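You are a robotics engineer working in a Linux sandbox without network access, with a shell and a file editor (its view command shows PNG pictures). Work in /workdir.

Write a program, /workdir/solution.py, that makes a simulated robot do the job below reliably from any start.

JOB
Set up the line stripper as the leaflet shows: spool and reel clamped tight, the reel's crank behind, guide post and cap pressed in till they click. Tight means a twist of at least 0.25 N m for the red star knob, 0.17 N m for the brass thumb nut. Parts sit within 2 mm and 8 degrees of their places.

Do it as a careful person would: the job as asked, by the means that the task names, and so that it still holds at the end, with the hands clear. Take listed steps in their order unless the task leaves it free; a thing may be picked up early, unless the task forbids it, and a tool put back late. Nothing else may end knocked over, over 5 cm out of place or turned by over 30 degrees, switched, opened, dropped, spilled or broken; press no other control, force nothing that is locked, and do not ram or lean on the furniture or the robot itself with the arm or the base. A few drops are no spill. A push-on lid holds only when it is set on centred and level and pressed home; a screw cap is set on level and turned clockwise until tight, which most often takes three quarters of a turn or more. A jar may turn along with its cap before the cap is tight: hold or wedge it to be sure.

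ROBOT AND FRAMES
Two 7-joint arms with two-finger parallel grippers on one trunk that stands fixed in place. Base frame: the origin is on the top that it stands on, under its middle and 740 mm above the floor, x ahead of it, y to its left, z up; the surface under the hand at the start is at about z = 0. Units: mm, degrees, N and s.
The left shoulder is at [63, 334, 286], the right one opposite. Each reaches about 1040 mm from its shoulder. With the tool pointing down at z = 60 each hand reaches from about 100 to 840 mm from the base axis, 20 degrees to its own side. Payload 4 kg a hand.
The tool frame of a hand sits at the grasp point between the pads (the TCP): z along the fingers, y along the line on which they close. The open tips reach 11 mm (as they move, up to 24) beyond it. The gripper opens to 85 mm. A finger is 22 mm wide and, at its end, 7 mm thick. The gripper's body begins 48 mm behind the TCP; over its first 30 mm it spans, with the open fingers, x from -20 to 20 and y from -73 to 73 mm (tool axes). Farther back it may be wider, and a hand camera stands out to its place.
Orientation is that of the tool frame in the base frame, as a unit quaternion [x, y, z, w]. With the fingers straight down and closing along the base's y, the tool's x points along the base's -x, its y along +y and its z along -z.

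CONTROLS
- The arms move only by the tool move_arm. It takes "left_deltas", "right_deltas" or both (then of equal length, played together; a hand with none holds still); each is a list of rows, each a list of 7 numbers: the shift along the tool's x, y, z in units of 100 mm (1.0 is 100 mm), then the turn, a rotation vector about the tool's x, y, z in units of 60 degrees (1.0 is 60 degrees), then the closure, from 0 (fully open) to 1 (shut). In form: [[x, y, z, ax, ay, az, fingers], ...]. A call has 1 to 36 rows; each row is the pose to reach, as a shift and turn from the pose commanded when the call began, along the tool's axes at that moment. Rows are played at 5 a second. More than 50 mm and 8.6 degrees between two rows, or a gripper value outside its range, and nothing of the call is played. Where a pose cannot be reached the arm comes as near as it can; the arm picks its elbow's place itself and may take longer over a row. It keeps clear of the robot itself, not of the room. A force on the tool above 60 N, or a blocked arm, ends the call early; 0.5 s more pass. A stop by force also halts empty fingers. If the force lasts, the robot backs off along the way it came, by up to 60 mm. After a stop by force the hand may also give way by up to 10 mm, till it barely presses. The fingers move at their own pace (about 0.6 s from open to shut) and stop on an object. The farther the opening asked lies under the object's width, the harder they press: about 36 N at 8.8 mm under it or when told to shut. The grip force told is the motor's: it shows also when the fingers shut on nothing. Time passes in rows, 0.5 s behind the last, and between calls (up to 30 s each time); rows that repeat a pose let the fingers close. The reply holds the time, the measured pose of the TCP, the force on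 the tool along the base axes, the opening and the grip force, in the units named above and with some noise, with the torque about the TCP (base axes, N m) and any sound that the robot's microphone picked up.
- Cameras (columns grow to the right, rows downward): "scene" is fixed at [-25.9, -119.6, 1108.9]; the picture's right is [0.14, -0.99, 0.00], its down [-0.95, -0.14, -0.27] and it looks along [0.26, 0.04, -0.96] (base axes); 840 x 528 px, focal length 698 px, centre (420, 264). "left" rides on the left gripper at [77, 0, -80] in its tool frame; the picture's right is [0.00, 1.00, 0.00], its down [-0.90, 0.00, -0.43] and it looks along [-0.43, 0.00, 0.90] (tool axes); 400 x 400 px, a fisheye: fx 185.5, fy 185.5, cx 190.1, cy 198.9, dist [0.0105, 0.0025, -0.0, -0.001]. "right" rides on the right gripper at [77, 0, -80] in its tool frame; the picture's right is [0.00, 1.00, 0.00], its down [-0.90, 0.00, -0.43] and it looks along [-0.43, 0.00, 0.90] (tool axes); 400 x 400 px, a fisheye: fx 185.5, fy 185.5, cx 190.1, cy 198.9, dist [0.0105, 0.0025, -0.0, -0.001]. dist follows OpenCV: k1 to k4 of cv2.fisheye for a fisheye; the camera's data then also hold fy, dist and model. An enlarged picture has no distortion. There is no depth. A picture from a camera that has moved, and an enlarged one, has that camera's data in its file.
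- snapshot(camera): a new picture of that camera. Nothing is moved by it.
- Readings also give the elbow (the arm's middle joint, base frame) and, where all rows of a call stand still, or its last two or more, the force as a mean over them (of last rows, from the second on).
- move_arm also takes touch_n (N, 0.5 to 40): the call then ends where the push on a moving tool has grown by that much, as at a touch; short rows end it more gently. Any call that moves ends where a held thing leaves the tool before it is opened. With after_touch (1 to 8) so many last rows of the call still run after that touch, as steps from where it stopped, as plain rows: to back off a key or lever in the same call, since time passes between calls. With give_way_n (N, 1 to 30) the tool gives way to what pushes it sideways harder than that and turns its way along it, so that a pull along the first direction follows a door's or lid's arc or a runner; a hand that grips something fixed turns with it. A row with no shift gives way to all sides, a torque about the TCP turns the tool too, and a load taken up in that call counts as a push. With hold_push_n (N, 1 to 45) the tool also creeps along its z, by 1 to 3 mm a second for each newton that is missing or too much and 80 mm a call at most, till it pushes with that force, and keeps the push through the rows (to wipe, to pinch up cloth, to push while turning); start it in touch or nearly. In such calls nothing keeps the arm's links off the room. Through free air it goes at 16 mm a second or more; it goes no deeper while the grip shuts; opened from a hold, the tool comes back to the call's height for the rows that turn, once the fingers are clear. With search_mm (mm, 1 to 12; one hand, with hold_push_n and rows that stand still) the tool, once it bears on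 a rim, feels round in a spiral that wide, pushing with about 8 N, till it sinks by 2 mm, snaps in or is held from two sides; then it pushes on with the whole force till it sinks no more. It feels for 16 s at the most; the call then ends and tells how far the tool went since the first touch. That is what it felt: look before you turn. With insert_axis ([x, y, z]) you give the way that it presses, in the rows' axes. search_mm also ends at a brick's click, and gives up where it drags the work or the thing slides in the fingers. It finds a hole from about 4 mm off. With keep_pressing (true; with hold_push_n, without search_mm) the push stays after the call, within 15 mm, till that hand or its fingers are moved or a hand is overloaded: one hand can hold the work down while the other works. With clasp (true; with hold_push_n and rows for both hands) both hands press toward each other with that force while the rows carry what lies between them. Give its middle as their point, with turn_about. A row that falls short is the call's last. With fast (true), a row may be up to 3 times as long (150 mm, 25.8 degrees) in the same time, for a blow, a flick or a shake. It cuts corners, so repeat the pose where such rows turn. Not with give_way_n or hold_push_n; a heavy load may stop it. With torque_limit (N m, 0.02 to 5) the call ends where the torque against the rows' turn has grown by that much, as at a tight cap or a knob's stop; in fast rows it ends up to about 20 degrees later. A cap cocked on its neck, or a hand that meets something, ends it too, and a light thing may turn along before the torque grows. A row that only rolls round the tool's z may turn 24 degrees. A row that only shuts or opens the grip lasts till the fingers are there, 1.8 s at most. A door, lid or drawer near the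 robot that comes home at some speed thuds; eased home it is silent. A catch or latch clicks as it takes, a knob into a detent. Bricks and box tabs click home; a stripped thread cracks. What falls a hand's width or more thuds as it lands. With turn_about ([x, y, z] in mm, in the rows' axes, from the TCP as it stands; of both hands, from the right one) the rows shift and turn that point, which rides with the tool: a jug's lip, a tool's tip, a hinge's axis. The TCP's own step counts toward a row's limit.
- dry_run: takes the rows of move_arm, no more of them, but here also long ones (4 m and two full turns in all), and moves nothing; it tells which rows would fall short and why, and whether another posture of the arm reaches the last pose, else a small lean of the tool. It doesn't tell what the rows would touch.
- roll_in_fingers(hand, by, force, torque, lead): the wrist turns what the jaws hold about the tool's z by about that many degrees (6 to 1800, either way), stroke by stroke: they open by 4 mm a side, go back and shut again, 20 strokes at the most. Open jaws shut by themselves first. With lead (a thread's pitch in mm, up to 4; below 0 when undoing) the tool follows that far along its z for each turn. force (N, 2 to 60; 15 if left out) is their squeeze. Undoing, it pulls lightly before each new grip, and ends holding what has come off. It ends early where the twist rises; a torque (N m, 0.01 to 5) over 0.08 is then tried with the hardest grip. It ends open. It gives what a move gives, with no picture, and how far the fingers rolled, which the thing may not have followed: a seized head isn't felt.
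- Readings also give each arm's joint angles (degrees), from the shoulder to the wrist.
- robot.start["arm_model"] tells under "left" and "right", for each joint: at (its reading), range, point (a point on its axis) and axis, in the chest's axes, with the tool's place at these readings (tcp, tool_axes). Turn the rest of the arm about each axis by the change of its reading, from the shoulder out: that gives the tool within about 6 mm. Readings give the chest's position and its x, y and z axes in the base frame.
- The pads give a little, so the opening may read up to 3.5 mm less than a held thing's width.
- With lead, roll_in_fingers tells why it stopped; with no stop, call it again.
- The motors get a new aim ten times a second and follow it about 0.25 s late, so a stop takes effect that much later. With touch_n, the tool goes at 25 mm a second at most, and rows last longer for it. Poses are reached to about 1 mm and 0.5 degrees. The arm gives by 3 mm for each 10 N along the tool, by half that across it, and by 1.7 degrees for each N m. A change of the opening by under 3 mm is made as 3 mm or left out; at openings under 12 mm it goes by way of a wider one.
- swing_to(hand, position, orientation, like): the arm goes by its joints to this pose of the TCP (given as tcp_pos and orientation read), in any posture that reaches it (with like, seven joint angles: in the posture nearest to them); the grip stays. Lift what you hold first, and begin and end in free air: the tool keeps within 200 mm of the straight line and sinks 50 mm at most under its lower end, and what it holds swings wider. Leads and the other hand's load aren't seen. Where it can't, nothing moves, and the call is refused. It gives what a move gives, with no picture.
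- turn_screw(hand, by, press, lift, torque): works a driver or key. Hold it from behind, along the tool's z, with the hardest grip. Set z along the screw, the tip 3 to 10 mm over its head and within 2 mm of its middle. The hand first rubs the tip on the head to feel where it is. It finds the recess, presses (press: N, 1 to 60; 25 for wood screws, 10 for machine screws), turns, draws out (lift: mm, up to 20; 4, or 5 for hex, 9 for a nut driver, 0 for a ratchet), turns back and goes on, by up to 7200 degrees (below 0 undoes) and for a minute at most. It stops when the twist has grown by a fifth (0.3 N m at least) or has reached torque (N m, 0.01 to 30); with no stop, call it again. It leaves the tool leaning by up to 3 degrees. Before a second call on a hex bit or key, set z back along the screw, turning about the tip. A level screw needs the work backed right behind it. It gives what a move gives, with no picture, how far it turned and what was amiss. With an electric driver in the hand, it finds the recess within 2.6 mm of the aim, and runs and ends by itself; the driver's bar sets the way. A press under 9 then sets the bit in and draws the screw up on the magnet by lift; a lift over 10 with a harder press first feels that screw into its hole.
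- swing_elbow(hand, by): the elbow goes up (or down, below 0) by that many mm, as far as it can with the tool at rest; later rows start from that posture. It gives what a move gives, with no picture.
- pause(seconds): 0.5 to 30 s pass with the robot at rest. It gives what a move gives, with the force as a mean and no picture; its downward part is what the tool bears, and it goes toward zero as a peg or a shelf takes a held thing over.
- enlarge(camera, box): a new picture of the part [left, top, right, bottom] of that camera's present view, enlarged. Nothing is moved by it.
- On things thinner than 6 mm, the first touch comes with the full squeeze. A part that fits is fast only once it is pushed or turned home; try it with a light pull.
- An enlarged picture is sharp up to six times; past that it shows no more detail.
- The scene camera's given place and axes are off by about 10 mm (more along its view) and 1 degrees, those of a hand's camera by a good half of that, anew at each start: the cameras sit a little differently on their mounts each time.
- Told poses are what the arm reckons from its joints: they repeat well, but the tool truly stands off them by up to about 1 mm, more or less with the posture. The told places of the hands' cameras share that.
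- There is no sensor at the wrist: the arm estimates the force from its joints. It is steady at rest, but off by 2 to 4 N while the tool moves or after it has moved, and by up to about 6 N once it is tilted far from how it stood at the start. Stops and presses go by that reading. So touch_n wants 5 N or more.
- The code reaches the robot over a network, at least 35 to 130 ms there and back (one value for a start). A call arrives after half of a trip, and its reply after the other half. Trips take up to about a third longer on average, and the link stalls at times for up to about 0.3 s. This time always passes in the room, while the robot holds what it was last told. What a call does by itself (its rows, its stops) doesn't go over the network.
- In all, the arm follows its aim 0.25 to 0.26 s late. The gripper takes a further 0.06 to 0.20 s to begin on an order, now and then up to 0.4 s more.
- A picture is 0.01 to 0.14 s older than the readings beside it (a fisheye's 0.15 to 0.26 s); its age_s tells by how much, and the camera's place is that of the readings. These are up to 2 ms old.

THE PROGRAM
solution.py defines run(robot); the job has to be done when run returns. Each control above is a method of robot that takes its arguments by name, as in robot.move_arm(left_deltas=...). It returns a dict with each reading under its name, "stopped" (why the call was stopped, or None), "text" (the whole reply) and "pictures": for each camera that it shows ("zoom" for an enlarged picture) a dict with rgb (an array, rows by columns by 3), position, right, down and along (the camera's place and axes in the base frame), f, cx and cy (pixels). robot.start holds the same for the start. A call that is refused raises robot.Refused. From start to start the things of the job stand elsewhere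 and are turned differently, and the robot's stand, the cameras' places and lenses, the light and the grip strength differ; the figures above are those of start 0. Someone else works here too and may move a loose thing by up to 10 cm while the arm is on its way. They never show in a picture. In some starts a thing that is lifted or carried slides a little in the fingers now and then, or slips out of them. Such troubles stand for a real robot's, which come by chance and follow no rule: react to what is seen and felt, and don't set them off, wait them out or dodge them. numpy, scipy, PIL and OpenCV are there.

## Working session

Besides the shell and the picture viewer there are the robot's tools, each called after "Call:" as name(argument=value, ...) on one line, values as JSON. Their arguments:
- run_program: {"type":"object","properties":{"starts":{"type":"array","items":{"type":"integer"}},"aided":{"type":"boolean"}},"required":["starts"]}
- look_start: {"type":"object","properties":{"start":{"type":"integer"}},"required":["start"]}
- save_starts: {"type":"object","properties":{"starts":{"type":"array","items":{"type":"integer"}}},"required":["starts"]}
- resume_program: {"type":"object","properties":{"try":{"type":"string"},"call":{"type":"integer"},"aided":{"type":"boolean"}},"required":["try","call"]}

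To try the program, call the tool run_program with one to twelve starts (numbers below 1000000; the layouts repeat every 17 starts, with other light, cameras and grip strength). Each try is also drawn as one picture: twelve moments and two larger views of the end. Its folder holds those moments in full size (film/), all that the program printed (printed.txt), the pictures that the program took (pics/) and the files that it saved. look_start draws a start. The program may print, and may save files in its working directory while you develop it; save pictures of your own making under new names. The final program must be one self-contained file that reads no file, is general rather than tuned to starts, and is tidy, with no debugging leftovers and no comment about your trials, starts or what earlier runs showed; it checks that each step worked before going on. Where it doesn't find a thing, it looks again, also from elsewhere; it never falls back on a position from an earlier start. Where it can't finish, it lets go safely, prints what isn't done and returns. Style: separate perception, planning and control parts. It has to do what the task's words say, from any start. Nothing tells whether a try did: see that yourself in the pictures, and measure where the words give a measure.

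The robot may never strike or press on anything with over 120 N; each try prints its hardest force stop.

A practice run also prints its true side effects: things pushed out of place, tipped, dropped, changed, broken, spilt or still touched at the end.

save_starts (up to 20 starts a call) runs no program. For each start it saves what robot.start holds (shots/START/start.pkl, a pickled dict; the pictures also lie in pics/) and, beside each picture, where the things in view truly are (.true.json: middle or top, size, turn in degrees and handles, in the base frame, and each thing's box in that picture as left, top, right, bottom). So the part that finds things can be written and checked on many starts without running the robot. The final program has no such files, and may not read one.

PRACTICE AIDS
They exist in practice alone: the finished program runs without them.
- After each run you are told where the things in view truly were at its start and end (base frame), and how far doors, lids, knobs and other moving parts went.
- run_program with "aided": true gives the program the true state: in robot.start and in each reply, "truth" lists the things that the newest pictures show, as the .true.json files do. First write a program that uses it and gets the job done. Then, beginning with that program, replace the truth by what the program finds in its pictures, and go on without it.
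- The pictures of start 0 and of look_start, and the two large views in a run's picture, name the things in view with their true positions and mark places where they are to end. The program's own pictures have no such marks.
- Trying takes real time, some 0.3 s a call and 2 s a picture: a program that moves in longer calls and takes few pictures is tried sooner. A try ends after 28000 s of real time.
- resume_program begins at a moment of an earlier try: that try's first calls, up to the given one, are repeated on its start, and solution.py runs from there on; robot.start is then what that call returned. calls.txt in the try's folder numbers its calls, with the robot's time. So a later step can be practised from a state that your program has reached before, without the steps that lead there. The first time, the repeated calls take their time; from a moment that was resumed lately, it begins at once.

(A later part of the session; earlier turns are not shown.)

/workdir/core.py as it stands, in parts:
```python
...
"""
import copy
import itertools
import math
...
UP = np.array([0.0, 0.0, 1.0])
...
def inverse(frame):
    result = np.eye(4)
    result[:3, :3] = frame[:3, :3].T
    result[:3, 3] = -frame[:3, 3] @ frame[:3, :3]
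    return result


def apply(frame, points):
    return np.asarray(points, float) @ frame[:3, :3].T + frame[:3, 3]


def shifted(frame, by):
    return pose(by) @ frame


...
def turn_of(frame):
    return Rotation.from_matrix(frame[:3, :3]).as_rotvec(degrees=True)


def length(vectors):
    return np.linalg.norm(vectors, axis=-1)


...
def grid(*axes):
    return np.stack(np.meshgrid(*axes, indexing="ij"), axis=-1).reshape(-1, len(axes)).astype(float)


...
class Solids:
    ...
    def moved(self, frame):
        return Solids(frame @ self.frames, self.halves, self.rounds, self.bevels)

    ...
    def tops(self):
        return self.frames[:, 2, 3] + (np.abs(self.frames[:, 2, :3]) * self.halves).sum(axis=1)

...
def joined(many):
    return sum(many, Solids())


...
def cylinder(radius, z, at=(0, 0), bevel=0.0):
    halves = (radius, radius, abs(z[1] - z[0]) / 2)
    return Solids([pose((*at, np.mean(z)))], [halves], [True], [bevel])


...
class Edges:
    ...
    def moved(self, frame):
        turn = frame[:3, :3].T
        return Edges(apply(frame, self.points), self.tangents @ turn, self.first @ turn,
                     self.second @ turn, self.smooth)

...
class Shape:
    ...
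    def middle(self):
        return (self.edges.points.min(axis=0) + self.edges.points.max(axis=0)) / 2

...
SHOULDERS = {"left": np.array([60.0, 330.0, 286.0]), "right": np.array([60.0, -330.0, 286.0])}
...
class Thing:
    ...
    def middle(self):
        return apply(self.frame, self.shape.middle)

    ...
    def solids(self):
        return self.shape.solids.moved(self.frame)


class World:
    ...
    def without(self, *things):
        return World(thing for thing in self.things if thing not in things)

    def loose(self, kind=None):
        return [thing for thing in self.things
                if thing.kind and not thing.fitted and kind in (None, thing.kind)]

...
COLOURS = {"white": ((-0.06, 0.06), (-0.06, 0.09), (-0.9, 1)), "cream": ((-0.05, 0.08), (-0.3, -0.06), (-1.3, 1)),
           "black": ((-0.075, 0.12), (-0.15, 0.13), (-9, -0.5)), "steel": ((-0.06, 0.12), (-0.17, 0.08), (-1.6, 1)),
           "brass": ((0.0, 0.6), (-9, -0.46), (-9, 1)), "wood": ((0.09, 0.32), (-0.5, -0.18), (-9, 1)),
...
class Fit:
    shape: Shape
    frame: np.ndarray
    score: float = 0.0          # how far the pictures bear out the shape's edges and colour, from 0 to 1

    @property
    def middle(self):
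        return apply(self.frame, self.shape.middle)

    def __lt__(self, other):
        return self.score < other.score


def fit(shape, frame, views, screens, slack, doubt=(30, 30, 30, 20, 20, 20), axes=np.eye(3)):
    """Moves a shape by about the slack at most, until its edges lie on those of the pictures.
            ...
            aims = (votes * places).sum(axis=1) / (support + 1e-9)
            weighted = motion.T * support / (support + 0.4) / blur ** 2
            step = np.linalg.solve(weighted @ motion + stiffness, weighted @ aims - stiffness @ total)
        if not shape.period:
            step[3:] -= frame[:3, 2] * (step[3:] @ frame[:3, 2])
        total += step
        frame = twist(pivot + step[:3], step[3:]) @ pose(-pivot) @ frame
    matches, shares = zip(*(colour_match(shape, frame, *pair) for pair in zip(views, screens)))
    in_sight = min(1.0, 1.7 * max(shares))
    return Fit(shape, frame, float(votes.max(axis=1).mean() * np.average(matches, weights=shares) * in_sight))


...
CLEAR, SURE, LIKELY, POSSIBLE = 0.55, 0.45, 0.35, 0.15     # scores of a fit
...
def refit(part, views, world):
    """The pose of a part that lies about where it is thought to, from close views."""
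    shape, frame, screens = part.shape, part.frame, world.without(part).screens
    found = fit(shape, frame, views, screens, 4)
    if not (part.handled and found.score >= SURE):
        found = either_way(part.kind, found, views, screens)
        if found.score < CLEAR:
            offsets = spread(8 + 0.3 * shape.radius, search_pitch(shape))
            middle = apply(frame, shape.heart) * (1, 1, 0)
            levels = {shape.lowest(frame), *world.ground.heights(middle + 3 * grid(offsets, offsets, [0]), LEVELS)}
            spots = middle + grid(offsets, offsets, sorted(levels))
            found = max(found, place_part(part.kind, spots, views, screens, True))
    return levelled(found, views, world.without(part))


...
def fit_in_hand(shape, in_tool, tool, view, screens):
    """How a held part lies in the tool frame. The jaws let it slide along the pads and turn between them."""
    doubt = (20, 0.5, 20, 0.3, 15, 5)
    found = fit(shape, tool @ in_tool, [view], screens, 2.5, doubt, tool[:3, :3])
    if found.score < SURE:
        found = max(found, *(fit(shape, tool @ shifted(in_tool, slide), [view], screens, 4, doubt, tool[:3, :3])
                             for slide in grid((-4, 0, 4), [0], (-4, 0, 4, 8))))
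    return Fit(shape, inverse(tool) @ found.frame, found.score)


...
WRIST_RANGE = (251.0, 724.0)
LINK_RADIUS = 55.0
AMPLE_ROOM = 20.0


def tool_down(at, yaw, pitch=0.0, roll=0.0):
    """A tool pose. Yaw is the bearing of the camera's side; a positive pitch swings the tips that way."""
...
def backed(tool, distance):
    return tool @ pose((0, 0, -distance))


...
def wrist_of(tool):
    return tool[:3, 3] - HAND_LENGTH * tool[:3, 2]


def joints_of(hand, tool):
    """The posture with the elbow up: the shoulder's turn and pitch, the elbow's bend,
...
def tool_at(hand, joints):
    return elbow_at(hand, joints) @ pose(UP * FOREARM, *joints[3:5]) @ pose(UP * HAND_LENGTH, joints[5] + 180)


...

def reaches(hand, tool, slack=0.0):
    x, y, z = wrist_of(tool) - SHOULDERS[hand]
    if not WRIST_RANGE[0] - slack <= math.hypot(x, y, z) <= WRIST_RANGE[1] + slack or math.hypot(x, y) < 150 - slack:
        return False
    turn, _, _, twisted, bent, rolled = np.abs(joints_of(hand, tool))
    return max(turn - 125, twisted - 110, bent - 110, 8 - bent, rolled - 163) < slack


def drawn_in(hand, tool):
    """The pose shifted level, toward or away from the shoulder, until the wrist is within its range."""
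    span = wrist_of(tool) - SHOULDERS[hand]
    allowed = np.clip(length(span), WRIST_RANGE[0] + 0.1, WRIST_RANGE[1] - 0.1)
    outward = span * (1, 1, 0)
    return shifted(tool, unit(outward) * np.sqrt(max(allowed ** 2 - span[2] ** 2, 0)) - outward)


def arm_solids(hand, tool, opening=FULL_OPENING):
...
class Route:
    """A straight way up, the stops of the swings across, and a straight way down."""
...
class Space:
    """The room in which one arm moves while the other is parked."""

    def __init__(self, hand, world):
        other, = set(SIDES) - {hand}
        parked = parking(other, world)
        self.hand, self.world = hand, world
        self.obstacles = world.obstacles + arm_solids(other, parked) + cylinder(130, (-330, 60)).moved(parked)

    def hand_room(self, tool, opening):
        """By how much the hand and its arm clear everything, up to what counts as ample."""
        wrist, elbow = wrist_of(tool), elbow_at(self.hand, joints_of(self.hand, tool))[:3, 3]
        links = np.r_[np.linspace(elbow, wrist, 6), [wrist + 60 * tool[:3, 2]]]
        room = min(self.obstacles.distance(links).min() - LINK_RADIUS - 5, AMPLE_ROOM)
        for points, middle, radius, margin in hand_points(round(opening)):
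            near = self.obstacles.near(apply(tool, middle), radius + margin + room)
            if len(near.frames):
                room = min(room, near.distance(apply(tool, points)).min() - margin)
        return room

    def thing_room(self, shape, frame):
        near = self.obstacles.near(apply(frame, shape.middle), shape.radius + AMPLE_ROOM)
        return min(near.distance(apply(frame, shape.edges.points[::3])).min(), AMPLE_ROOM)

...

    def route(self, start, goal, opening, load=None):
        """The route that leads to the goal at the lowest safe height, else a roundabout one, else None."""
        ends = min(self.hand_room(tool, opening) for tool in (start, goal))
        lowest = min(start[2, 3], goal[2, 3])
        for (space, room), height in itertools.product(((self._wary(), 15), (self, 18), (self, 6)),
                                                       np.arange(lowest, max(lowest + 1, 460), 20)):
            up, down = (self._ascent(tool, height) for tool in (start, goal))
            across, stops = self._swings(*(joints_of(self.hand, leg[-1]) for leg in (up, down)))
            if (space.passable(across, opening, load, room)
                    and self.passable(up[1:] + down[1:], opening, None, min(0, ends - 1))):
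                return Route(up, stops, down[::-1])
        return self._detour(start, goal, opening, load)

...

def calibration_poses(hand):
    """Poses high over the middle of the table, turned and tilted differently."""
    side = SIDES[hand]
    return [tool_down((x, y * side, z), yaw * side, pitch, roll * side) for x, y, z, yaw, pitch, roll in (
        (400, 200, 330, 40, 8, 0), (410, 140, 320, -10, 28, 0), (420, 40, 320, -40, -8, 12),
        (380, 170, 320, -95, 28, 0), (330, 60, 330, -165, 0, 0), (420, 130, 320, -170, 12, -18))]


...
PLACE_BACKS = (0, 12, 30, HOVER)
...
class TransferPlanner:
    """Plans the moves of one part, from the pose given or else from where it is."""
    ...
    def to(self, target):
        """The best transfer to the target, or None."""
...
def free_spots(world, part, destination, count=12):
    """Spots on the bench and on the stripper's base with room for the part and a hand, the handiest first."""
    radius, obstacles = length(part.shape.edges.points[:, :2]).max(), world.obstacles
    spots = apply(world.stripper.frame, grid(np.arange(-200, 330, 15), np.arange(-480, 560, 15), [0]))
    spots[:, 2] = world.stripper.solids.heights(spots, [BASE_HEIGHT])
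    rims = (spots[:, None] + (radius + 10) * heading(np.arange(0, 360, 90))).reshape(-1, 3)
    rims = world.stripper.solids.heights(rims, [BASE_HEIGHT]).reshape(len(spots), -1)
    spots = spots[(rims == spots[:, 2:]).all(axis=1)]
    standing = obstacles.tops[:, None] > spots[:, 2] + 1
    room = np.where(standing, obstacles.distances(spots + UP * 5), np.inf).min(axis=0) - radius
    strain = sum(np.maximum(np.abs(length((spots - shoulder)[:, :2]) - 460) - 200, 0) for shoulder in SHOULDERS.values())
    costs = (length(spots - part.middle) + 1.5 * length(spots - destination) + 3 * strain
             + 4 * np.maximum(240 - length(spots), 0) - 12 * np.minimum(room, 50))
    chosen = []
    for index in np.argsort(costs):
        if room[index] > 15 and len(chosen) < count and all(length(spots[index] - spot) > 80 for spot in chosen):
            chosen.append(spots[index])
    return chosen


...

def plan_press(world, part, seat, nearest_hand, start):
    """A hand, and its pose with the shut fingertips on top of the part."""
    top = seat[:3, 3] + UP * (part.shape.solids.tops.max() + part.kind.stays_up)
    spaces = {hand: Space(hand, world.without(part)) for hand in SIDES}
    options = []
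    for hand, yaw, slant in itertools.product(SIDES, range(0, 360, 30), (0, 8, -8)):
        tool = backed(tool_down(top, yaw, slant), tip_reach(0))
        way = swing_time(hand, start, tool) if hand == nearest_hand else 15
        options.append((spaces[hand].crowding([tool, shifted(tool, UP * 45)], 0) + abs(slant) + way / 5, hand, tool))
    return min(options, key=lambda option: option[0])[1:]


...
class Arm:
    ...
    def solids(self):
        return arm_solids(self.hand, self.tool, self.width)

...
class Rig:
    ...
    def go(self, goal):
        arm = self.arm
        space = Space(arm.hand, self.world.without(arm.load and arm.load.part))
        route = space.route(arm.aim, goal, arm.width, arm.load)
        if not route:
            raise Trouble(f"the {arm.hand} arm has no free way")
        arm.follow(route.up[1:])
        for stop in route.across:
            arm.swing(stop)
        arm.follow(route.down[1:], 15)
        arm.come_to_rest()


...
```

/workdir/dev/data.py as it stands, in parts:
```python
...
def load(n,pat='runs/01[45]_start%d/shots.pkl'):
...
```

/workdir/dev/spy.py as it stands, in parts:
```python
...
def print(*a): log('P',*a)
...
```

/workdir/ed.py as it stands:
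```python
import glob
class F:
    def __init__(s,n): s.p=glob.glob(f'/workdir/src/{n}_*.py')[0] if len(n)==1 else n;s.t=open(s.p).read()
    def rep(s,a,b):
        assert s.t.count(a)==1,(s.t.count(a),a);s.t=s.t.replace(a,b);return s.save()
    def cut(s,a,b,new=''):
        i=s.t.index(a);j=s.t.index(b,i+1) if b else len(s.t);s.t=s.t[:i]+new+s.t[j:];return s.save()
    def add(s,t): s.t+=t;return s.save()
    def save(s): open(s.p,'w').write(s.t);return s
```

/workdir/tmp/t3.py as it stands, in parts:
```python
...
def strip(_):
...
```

View /workdir/tmp/a.png

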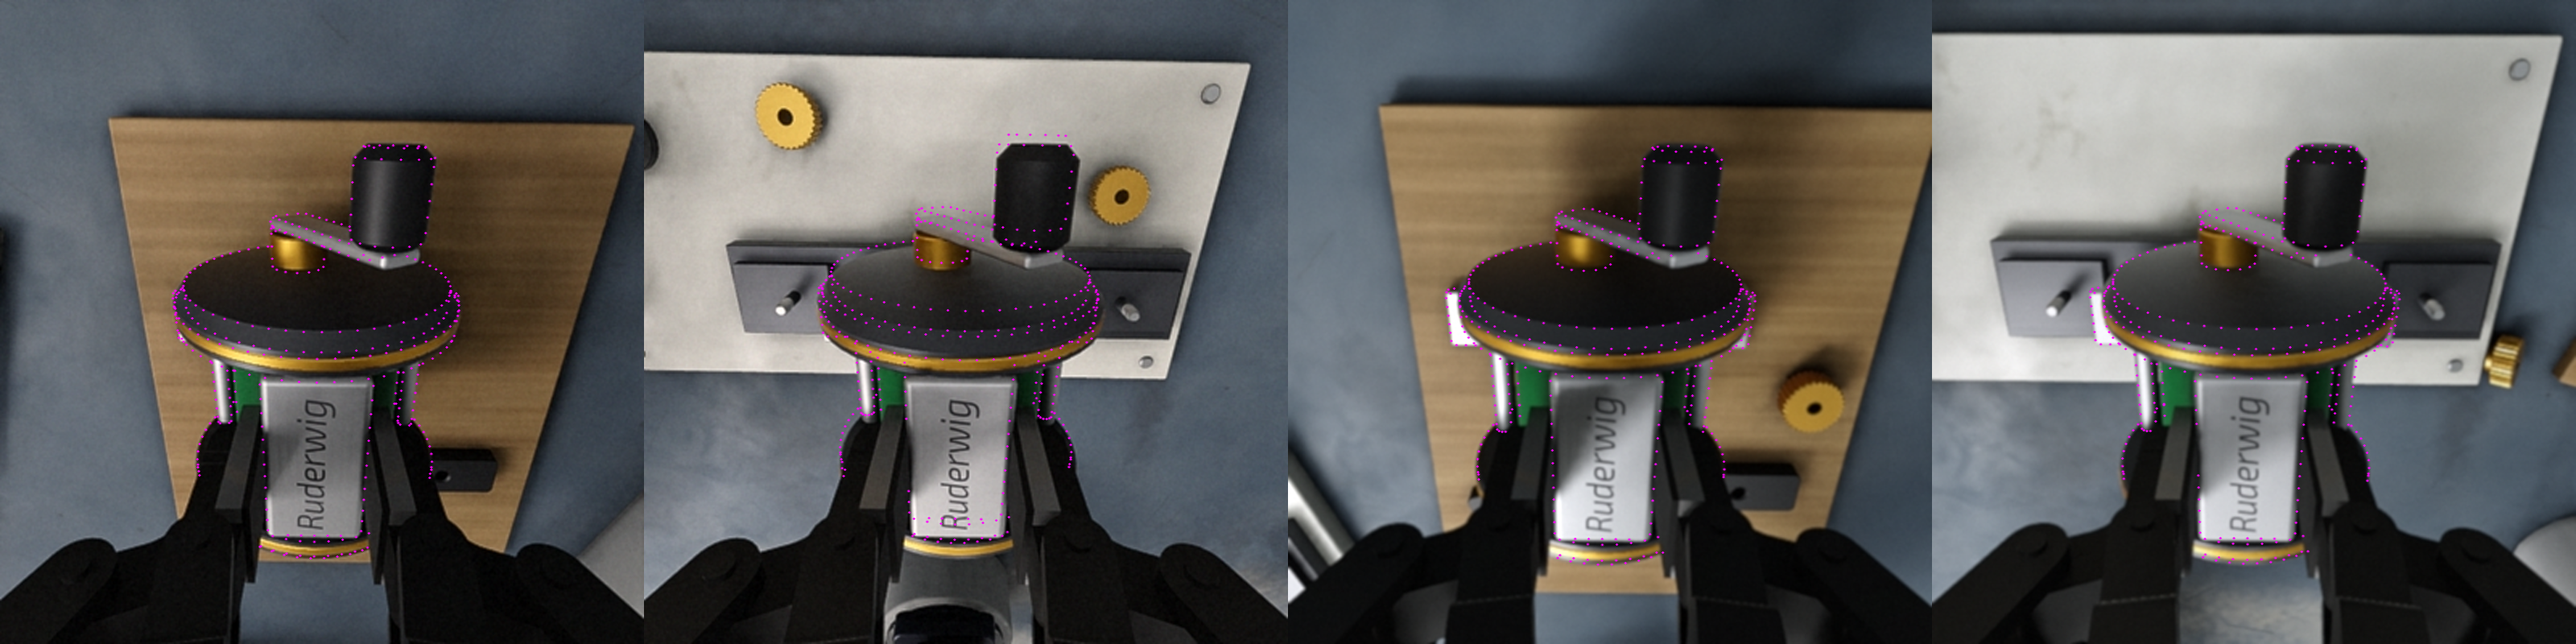

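```bash
cd /workdir && cat > tmp/e.py <<'E'
from ed import F
d=F('d')
d.rep('''edges and colour, from 0 to 1
''','''edges and colour, from 0 to 1
    agreement: float = 0.0      # the same for its visible edges alone
''')
d.rep('''    in_sight = min(1.0, 1.7 * max(shares))
    return Fit(shape, frame, float(votes.max(axis=1).mean() * np.average(matches, weights=shares) * in_sight))''',
'''    in_sight, agreement = min(1.0, 1.7 * max(shares)), float(votes.max(axis=1).mean())
    return Fit(shape, frame, agreement * in_sight * float(np.average(matches, weights=shares)), agreement)''')
d.cut('''    found = fit(shape, tool @ in_tool, [view]''',None,'''    fits = [fit(shape, tool @ in_tool, [view], screens, 2.5, doubt, tool[:3, :3])]
    if fits[0].agreement < CLEAR:
        fits += [fit(shape, tool @ shifted(in_tool, slide), [view], screens, 4, doubt, tool[:3, :3])
                 for slide in grid((-4, 0, 4), [0], (-4, 0, 4, 8))]
    found = max(fits, key=lambda found: (found.score > POSSIBLE) * found.agreement + 0.05 * (found is fits[0]))
    return Fit(shape, inverse(tool) @ found.frame, (found.score > POSSIBLE) * found.agreement)
''')
d.rep('''    if not (part.handled and found.score >= SURE):''','''    stayed = part.handled and length(found.middle - part.middle) < 2 and found.agreement >= LIKELY
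    if stayed and found.score > POSSIBLE:
        found.score = max(found.score, SURE)
    if not (part.handled and found.score >= SURE):''')
F('c').rep('"black": ((-0.075, 0.12), (-0.15, 0.13)','"black": ((-0.1, 0.12), (-0.15, 0.15)')
e=F('e')
e.cut('def reaches(','def drawn_in','''def strain(hand, tool):
    """By how much the pose lies beyond the arm's easy range, in mm or degrees; negative within it."""
    x, y, z = wrist_of(tool) - SHOULDERS[hand]
    span = math.hypot(x, y, z)
    turn, _, _, twisted, bent, rolled = np.abs(joints_of(hand, tool))
    return max(WRIST_RANGE[0] - span, span - WRIST_RANGE[1], 150 - math.hypot(x, y),
               turn - 125, twisted - 110, bent - 108, 8 - bent, rolled - 163)


def reaches(hand, tool):
    return strain(hand, tool) <= 0


''')
e.cut('''        self.hand, self.world = hand, world''','    def hand_room','''        self.hand = hand
        self.obstacles = world.obstacles + arm_solids(other, parked) + margins(world, parked)

''')
e.rep('''    def __init__(self, hand, world):
        other,''','''    def __init__(self, hand, world, care=USUAL):
        other,''')
e.rep(''' + margins(world, parked)
''','''
        if care >= USUAL:
            self.obstacles += cylinder(130, (-330, 60)).moved(parked)
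        if care >= WARY:
            self.obstacles += joined(cylinder(part.shape.radius + 90, (0, part.solids.tops.max()), part.middle[:2])
                                     for part in world.loose())
''')
e.rep('''AMPLE_ROOM = 20.0
''','''AMPLE_ROOM = 20.0
# Degrees of care: clear of things; also well clear of the other hand; also of where a part may have been pushed to.
BARE, USUAL, WARY = range(3)
''')
e.cut('''    def route(self, start''','def calibration_poses','''
class Router:
    """Finds a way between two poses for a hand with this opening and load."""

    def __init__(self, hand, world, opening, load, start, goal):
        self.hand, self.opening, self.load, self.ends = hand, opening, load, (start, goal)
        self.spaces = [Space(hand, world, care) for care in (BARE, USUAL, WARY)]
        self.slack = max(5, *(strain(hand, tool) + 2 for tool in self.ends))

    def route(self):
        """The route that crosses at the lowest safe height, else a roundabout one, else None."""
        least = min(0, *(self._room(tool, USUAL, None) - 1 for tool in self.ends))
        lowest = min(tool[2, 3] for tool in self.ends)
        for (care, room), height in itertools.product(((WARY, 15), (USUAL, 18), (USUAL, 6)),
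                                                      np.arange(lowest, max(lowest + 1, 460), 20)):
            up, down = (self._ascent(tool, height) for tool in self.ends)
            across, stops = self._swings(*(joints_of(self.hand, leg[-1]) for leg in (up, down)))
            if (all(self._room(tool, care, self.load) >= room for tool in across)
                    and all(self._room(tool, USUAL, None) >= least for tool in up[1:] + down[1:])):
                return Route(up, stops, down[::-1])
        return self._detour()

    def _detour(self):
        """Trees of short swings grow from both ends, at random, until one more swing can join them."""
        def room(tool):
            return min(self._room(tool, BARE, self.load), 10)

        def free(first, last):
            tools = self._swings(first, last)[0]
            needed = np.clip(min(room(tools[0]), room(tools[-1])) - 1, 0, 6)
            return all(room(tool) >= needed for tool in tools[1:-1])

        up, down = (max((self._ascent(tool, tool[2, 3] + rise) for rise in (0, 15, 30, 60)), key=lambda leg: room(leg[-1]))
                    for tool in self.ends)
        trees = [[[joints_of(self.hand, leg[-1])]] for leg in (up, down)]
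        random = np.random.default_rng()
        for tree in trees * 1000:
            way = tree[random.integers(len(tree))]
            joints = way[-1] + random.normal(0, (10, 12, 16, 20, 20, 25))
            if room(tool_at(self.hand, joints)) >= 8 and free(way[-1], joints):
                tree.append(way + [joints])
                out, back = (min(ways, key=lambda way: length(way[-1] - joints)) for ways in trees)
                if free(out[-1], back[-1]):
                    way = out + back[::-1]
                    return Route(up, [stop for pair in zip(way, way[1:]) for stop in self._swings(*pair)[1]], down[::-1])
        return None

    def _swings(self, first, last):
        """The poses on the way from one posture to another, and those that cut it into short swings."""
        swings = int(np.abs(last - first)[:3].max() / 50) + 1
        steps = int(np.abs(last - first) @ (0.3, 0.3, 0.3, 0.15, 0.15, 0.08) / swings) + 1
        tools = [tool_at(self.hand, joints) for joints in np.linspace(first, last, swings * steps + 1)]
        return tools, tools[steps::steps]

    def _room(self, tool, care, load):
        space = self.spaces[care]
        if strain(self.hand, tool) > self.slack:
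            return -np.inf
        return min(space.hand_room(tool, self.opening),
                   space.thing_room(load.part.shape, tool @ load.in_tool) if load else AMPLE_ROOM)

    def _ascent(self, tool, height):
        rise = max(height - tool[2, 3], 0)
        steps = np.linspace(0, rise, int(np.ceil(rise / 25)) + 1)[1:]
        return [tool] + [drawn_in(self.hand, shifted(tool, UP * step)) for step in steps]


''')
F('a').rep('import copy\n','')
F('g').rep('''        space = Space(arm.hand, self.world.without(arm.load and arm.load.part))
        route = space.route(arm.aim, goal, arm.width, arm.load)
''','''        world = self.world.without(arm.load and arm.load.part)
        route = Router(arm.hand, world, arm.width, arm.load, arm.aim, goal).route()
''')
f=F('f')
f.rep('''    strain = sum(''','''    awkward = sum(''').rep('+ 3 * strain','+ 3 * awkward')
f.rep('''def plan_press(''','''def replan(world, hand, tool, load, goal, entry):
    """The goal for a part that has moved in the fingers, or None if the hand has no room to bring it there.
    On a free spot, a part that leans a little is left to settle by itself."""
    shape, planner = load.part.shape, TransferPlanner(world, load.part)
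    held = tool @ load.in_tool
    if not entry and length(turn_of(inverse(goal) @ held)) < 0.5 * shape.tipping:
        held = shifted(held, apply(goal, shape.middle) - apply(held, shape.middle))
        return shifted(held, UP * (shape.lowest(goal) - shape.lowest(held)))
    space, tool = Space(hand, world.without(load.part), BARE), goal @ inverse(load.in_tool)
    poses = [backed(tool, back) for back in PLACE_BACKS] + [shifted(tool, UP * (entry + 10))]
    return goal if all(strain(hand, pose) < 6 and space.hand_room(pose, load.width) > -2.5 for pose in poses) else None


def plan_press(''')
E
PYTHONPATH=. python3 tmp/e.py; grep -h " H " runs/021_*/log.txt runs/019_*/log.txt | awk 'NR%1==0' | python3 -c "
import sys,re
for l in sys.stdin:
    m=re.match(r'(\d+) H \w+ \S+ (\w+) d \[(.*?)\] \[(.*?)\] s (\S+)',l);d=[float(x) for x in m[3].split()];t=[float(x) for x in m[4].split()]
    perp=abs(d[0]*.81+d[2]*.59)
    if float(m[5])>.34 and (perp>1.6 or max(map(abs,t))>3): print(l.strip()[:150])
"
```

```text
949 H brass guide roller d [-1.1 0.4 4.4] [0.1 6.2 -0.1] s 0.57 at [487.7 23.4 10.9] truth [486. 23. 15.] y-91.0 t90 451
216 H silver drive plate d [2.6 -0.3 1.9] [0. -0.4 -1.1] s 0.69 at [285.2 255.2 193.1] truth [285. 255. 193.] y174.0 t1 118
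1283 H black foot clamp d [1.2 -0.1 1.1] [-0. -0.5 -0. ] s 0.59 at [260.2 74.4 68.1] truth [260. 76. 70.] y90.0 t1 592
1122 H blue roller cap d [-1.9 -0.1 1.7] [-0. -3.4 0. ] s 0.49 at [338.2 -28.9 17.8] truth [340. -30. 20.] y160.0 t0 525
1680 H brass thumb nut d [0.1 0.1 1.5] [0.1 -7.7 0.2] s 0.66 at [337.8 -61.5 38.4] truth [338. -62. 38.] y-105.0 t7 791
715 H brass guide roller d [-3. 0.4 3.3] [0.2 -3.5 0.1] s 0.66 at [408.2 -53.8 12.4] truth [405. -55. 15.] y175.0 t26 336
725 H brass guide roller d [1.9 -0.1 -2.3] [-0.2 3.7 -0.1] s 0.77 at [329.6 -49.6 152.1] truth [330. -50. 154.] y-131.0 t3 342
830 H brass guide roller d [-1.4 0.2 5. ] [0.7 4.4 -0.7] s 0.59 at [341.9 -21. 38.5] truth [340. -28. 42.] y-122.0 t179 413
819 H blue roller cap d [-0.3 0.3 -0.2] [0. -6.3 0. ] s 0.54 at [395.4 -214.1 7.7] truth [395. -215. 8.] y-55.0 t0 414
828 H blue roller cap d [-1.4 0.3 1.5] [0. 5.7 0. ] s 0.71 at [331. 50.7 149.8] truth [330. 50. 151.] y-55.0 t6 420
1082 H black foot clamp d [1.3 -0.1 1.1] [-0. 0.4 0.1] s 0.53 at [259.7 -185.5 67.3] truth [260. -187. 69.] y-90.0 t0 553
835 H blue roller cap d [-5.9 -0.2 10.1] [-0.6 12.9 -0.9] s 0.40 at [444.2 -172.1 -3.1] truth [444. -167. 8.] y130.0 t180 399
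```

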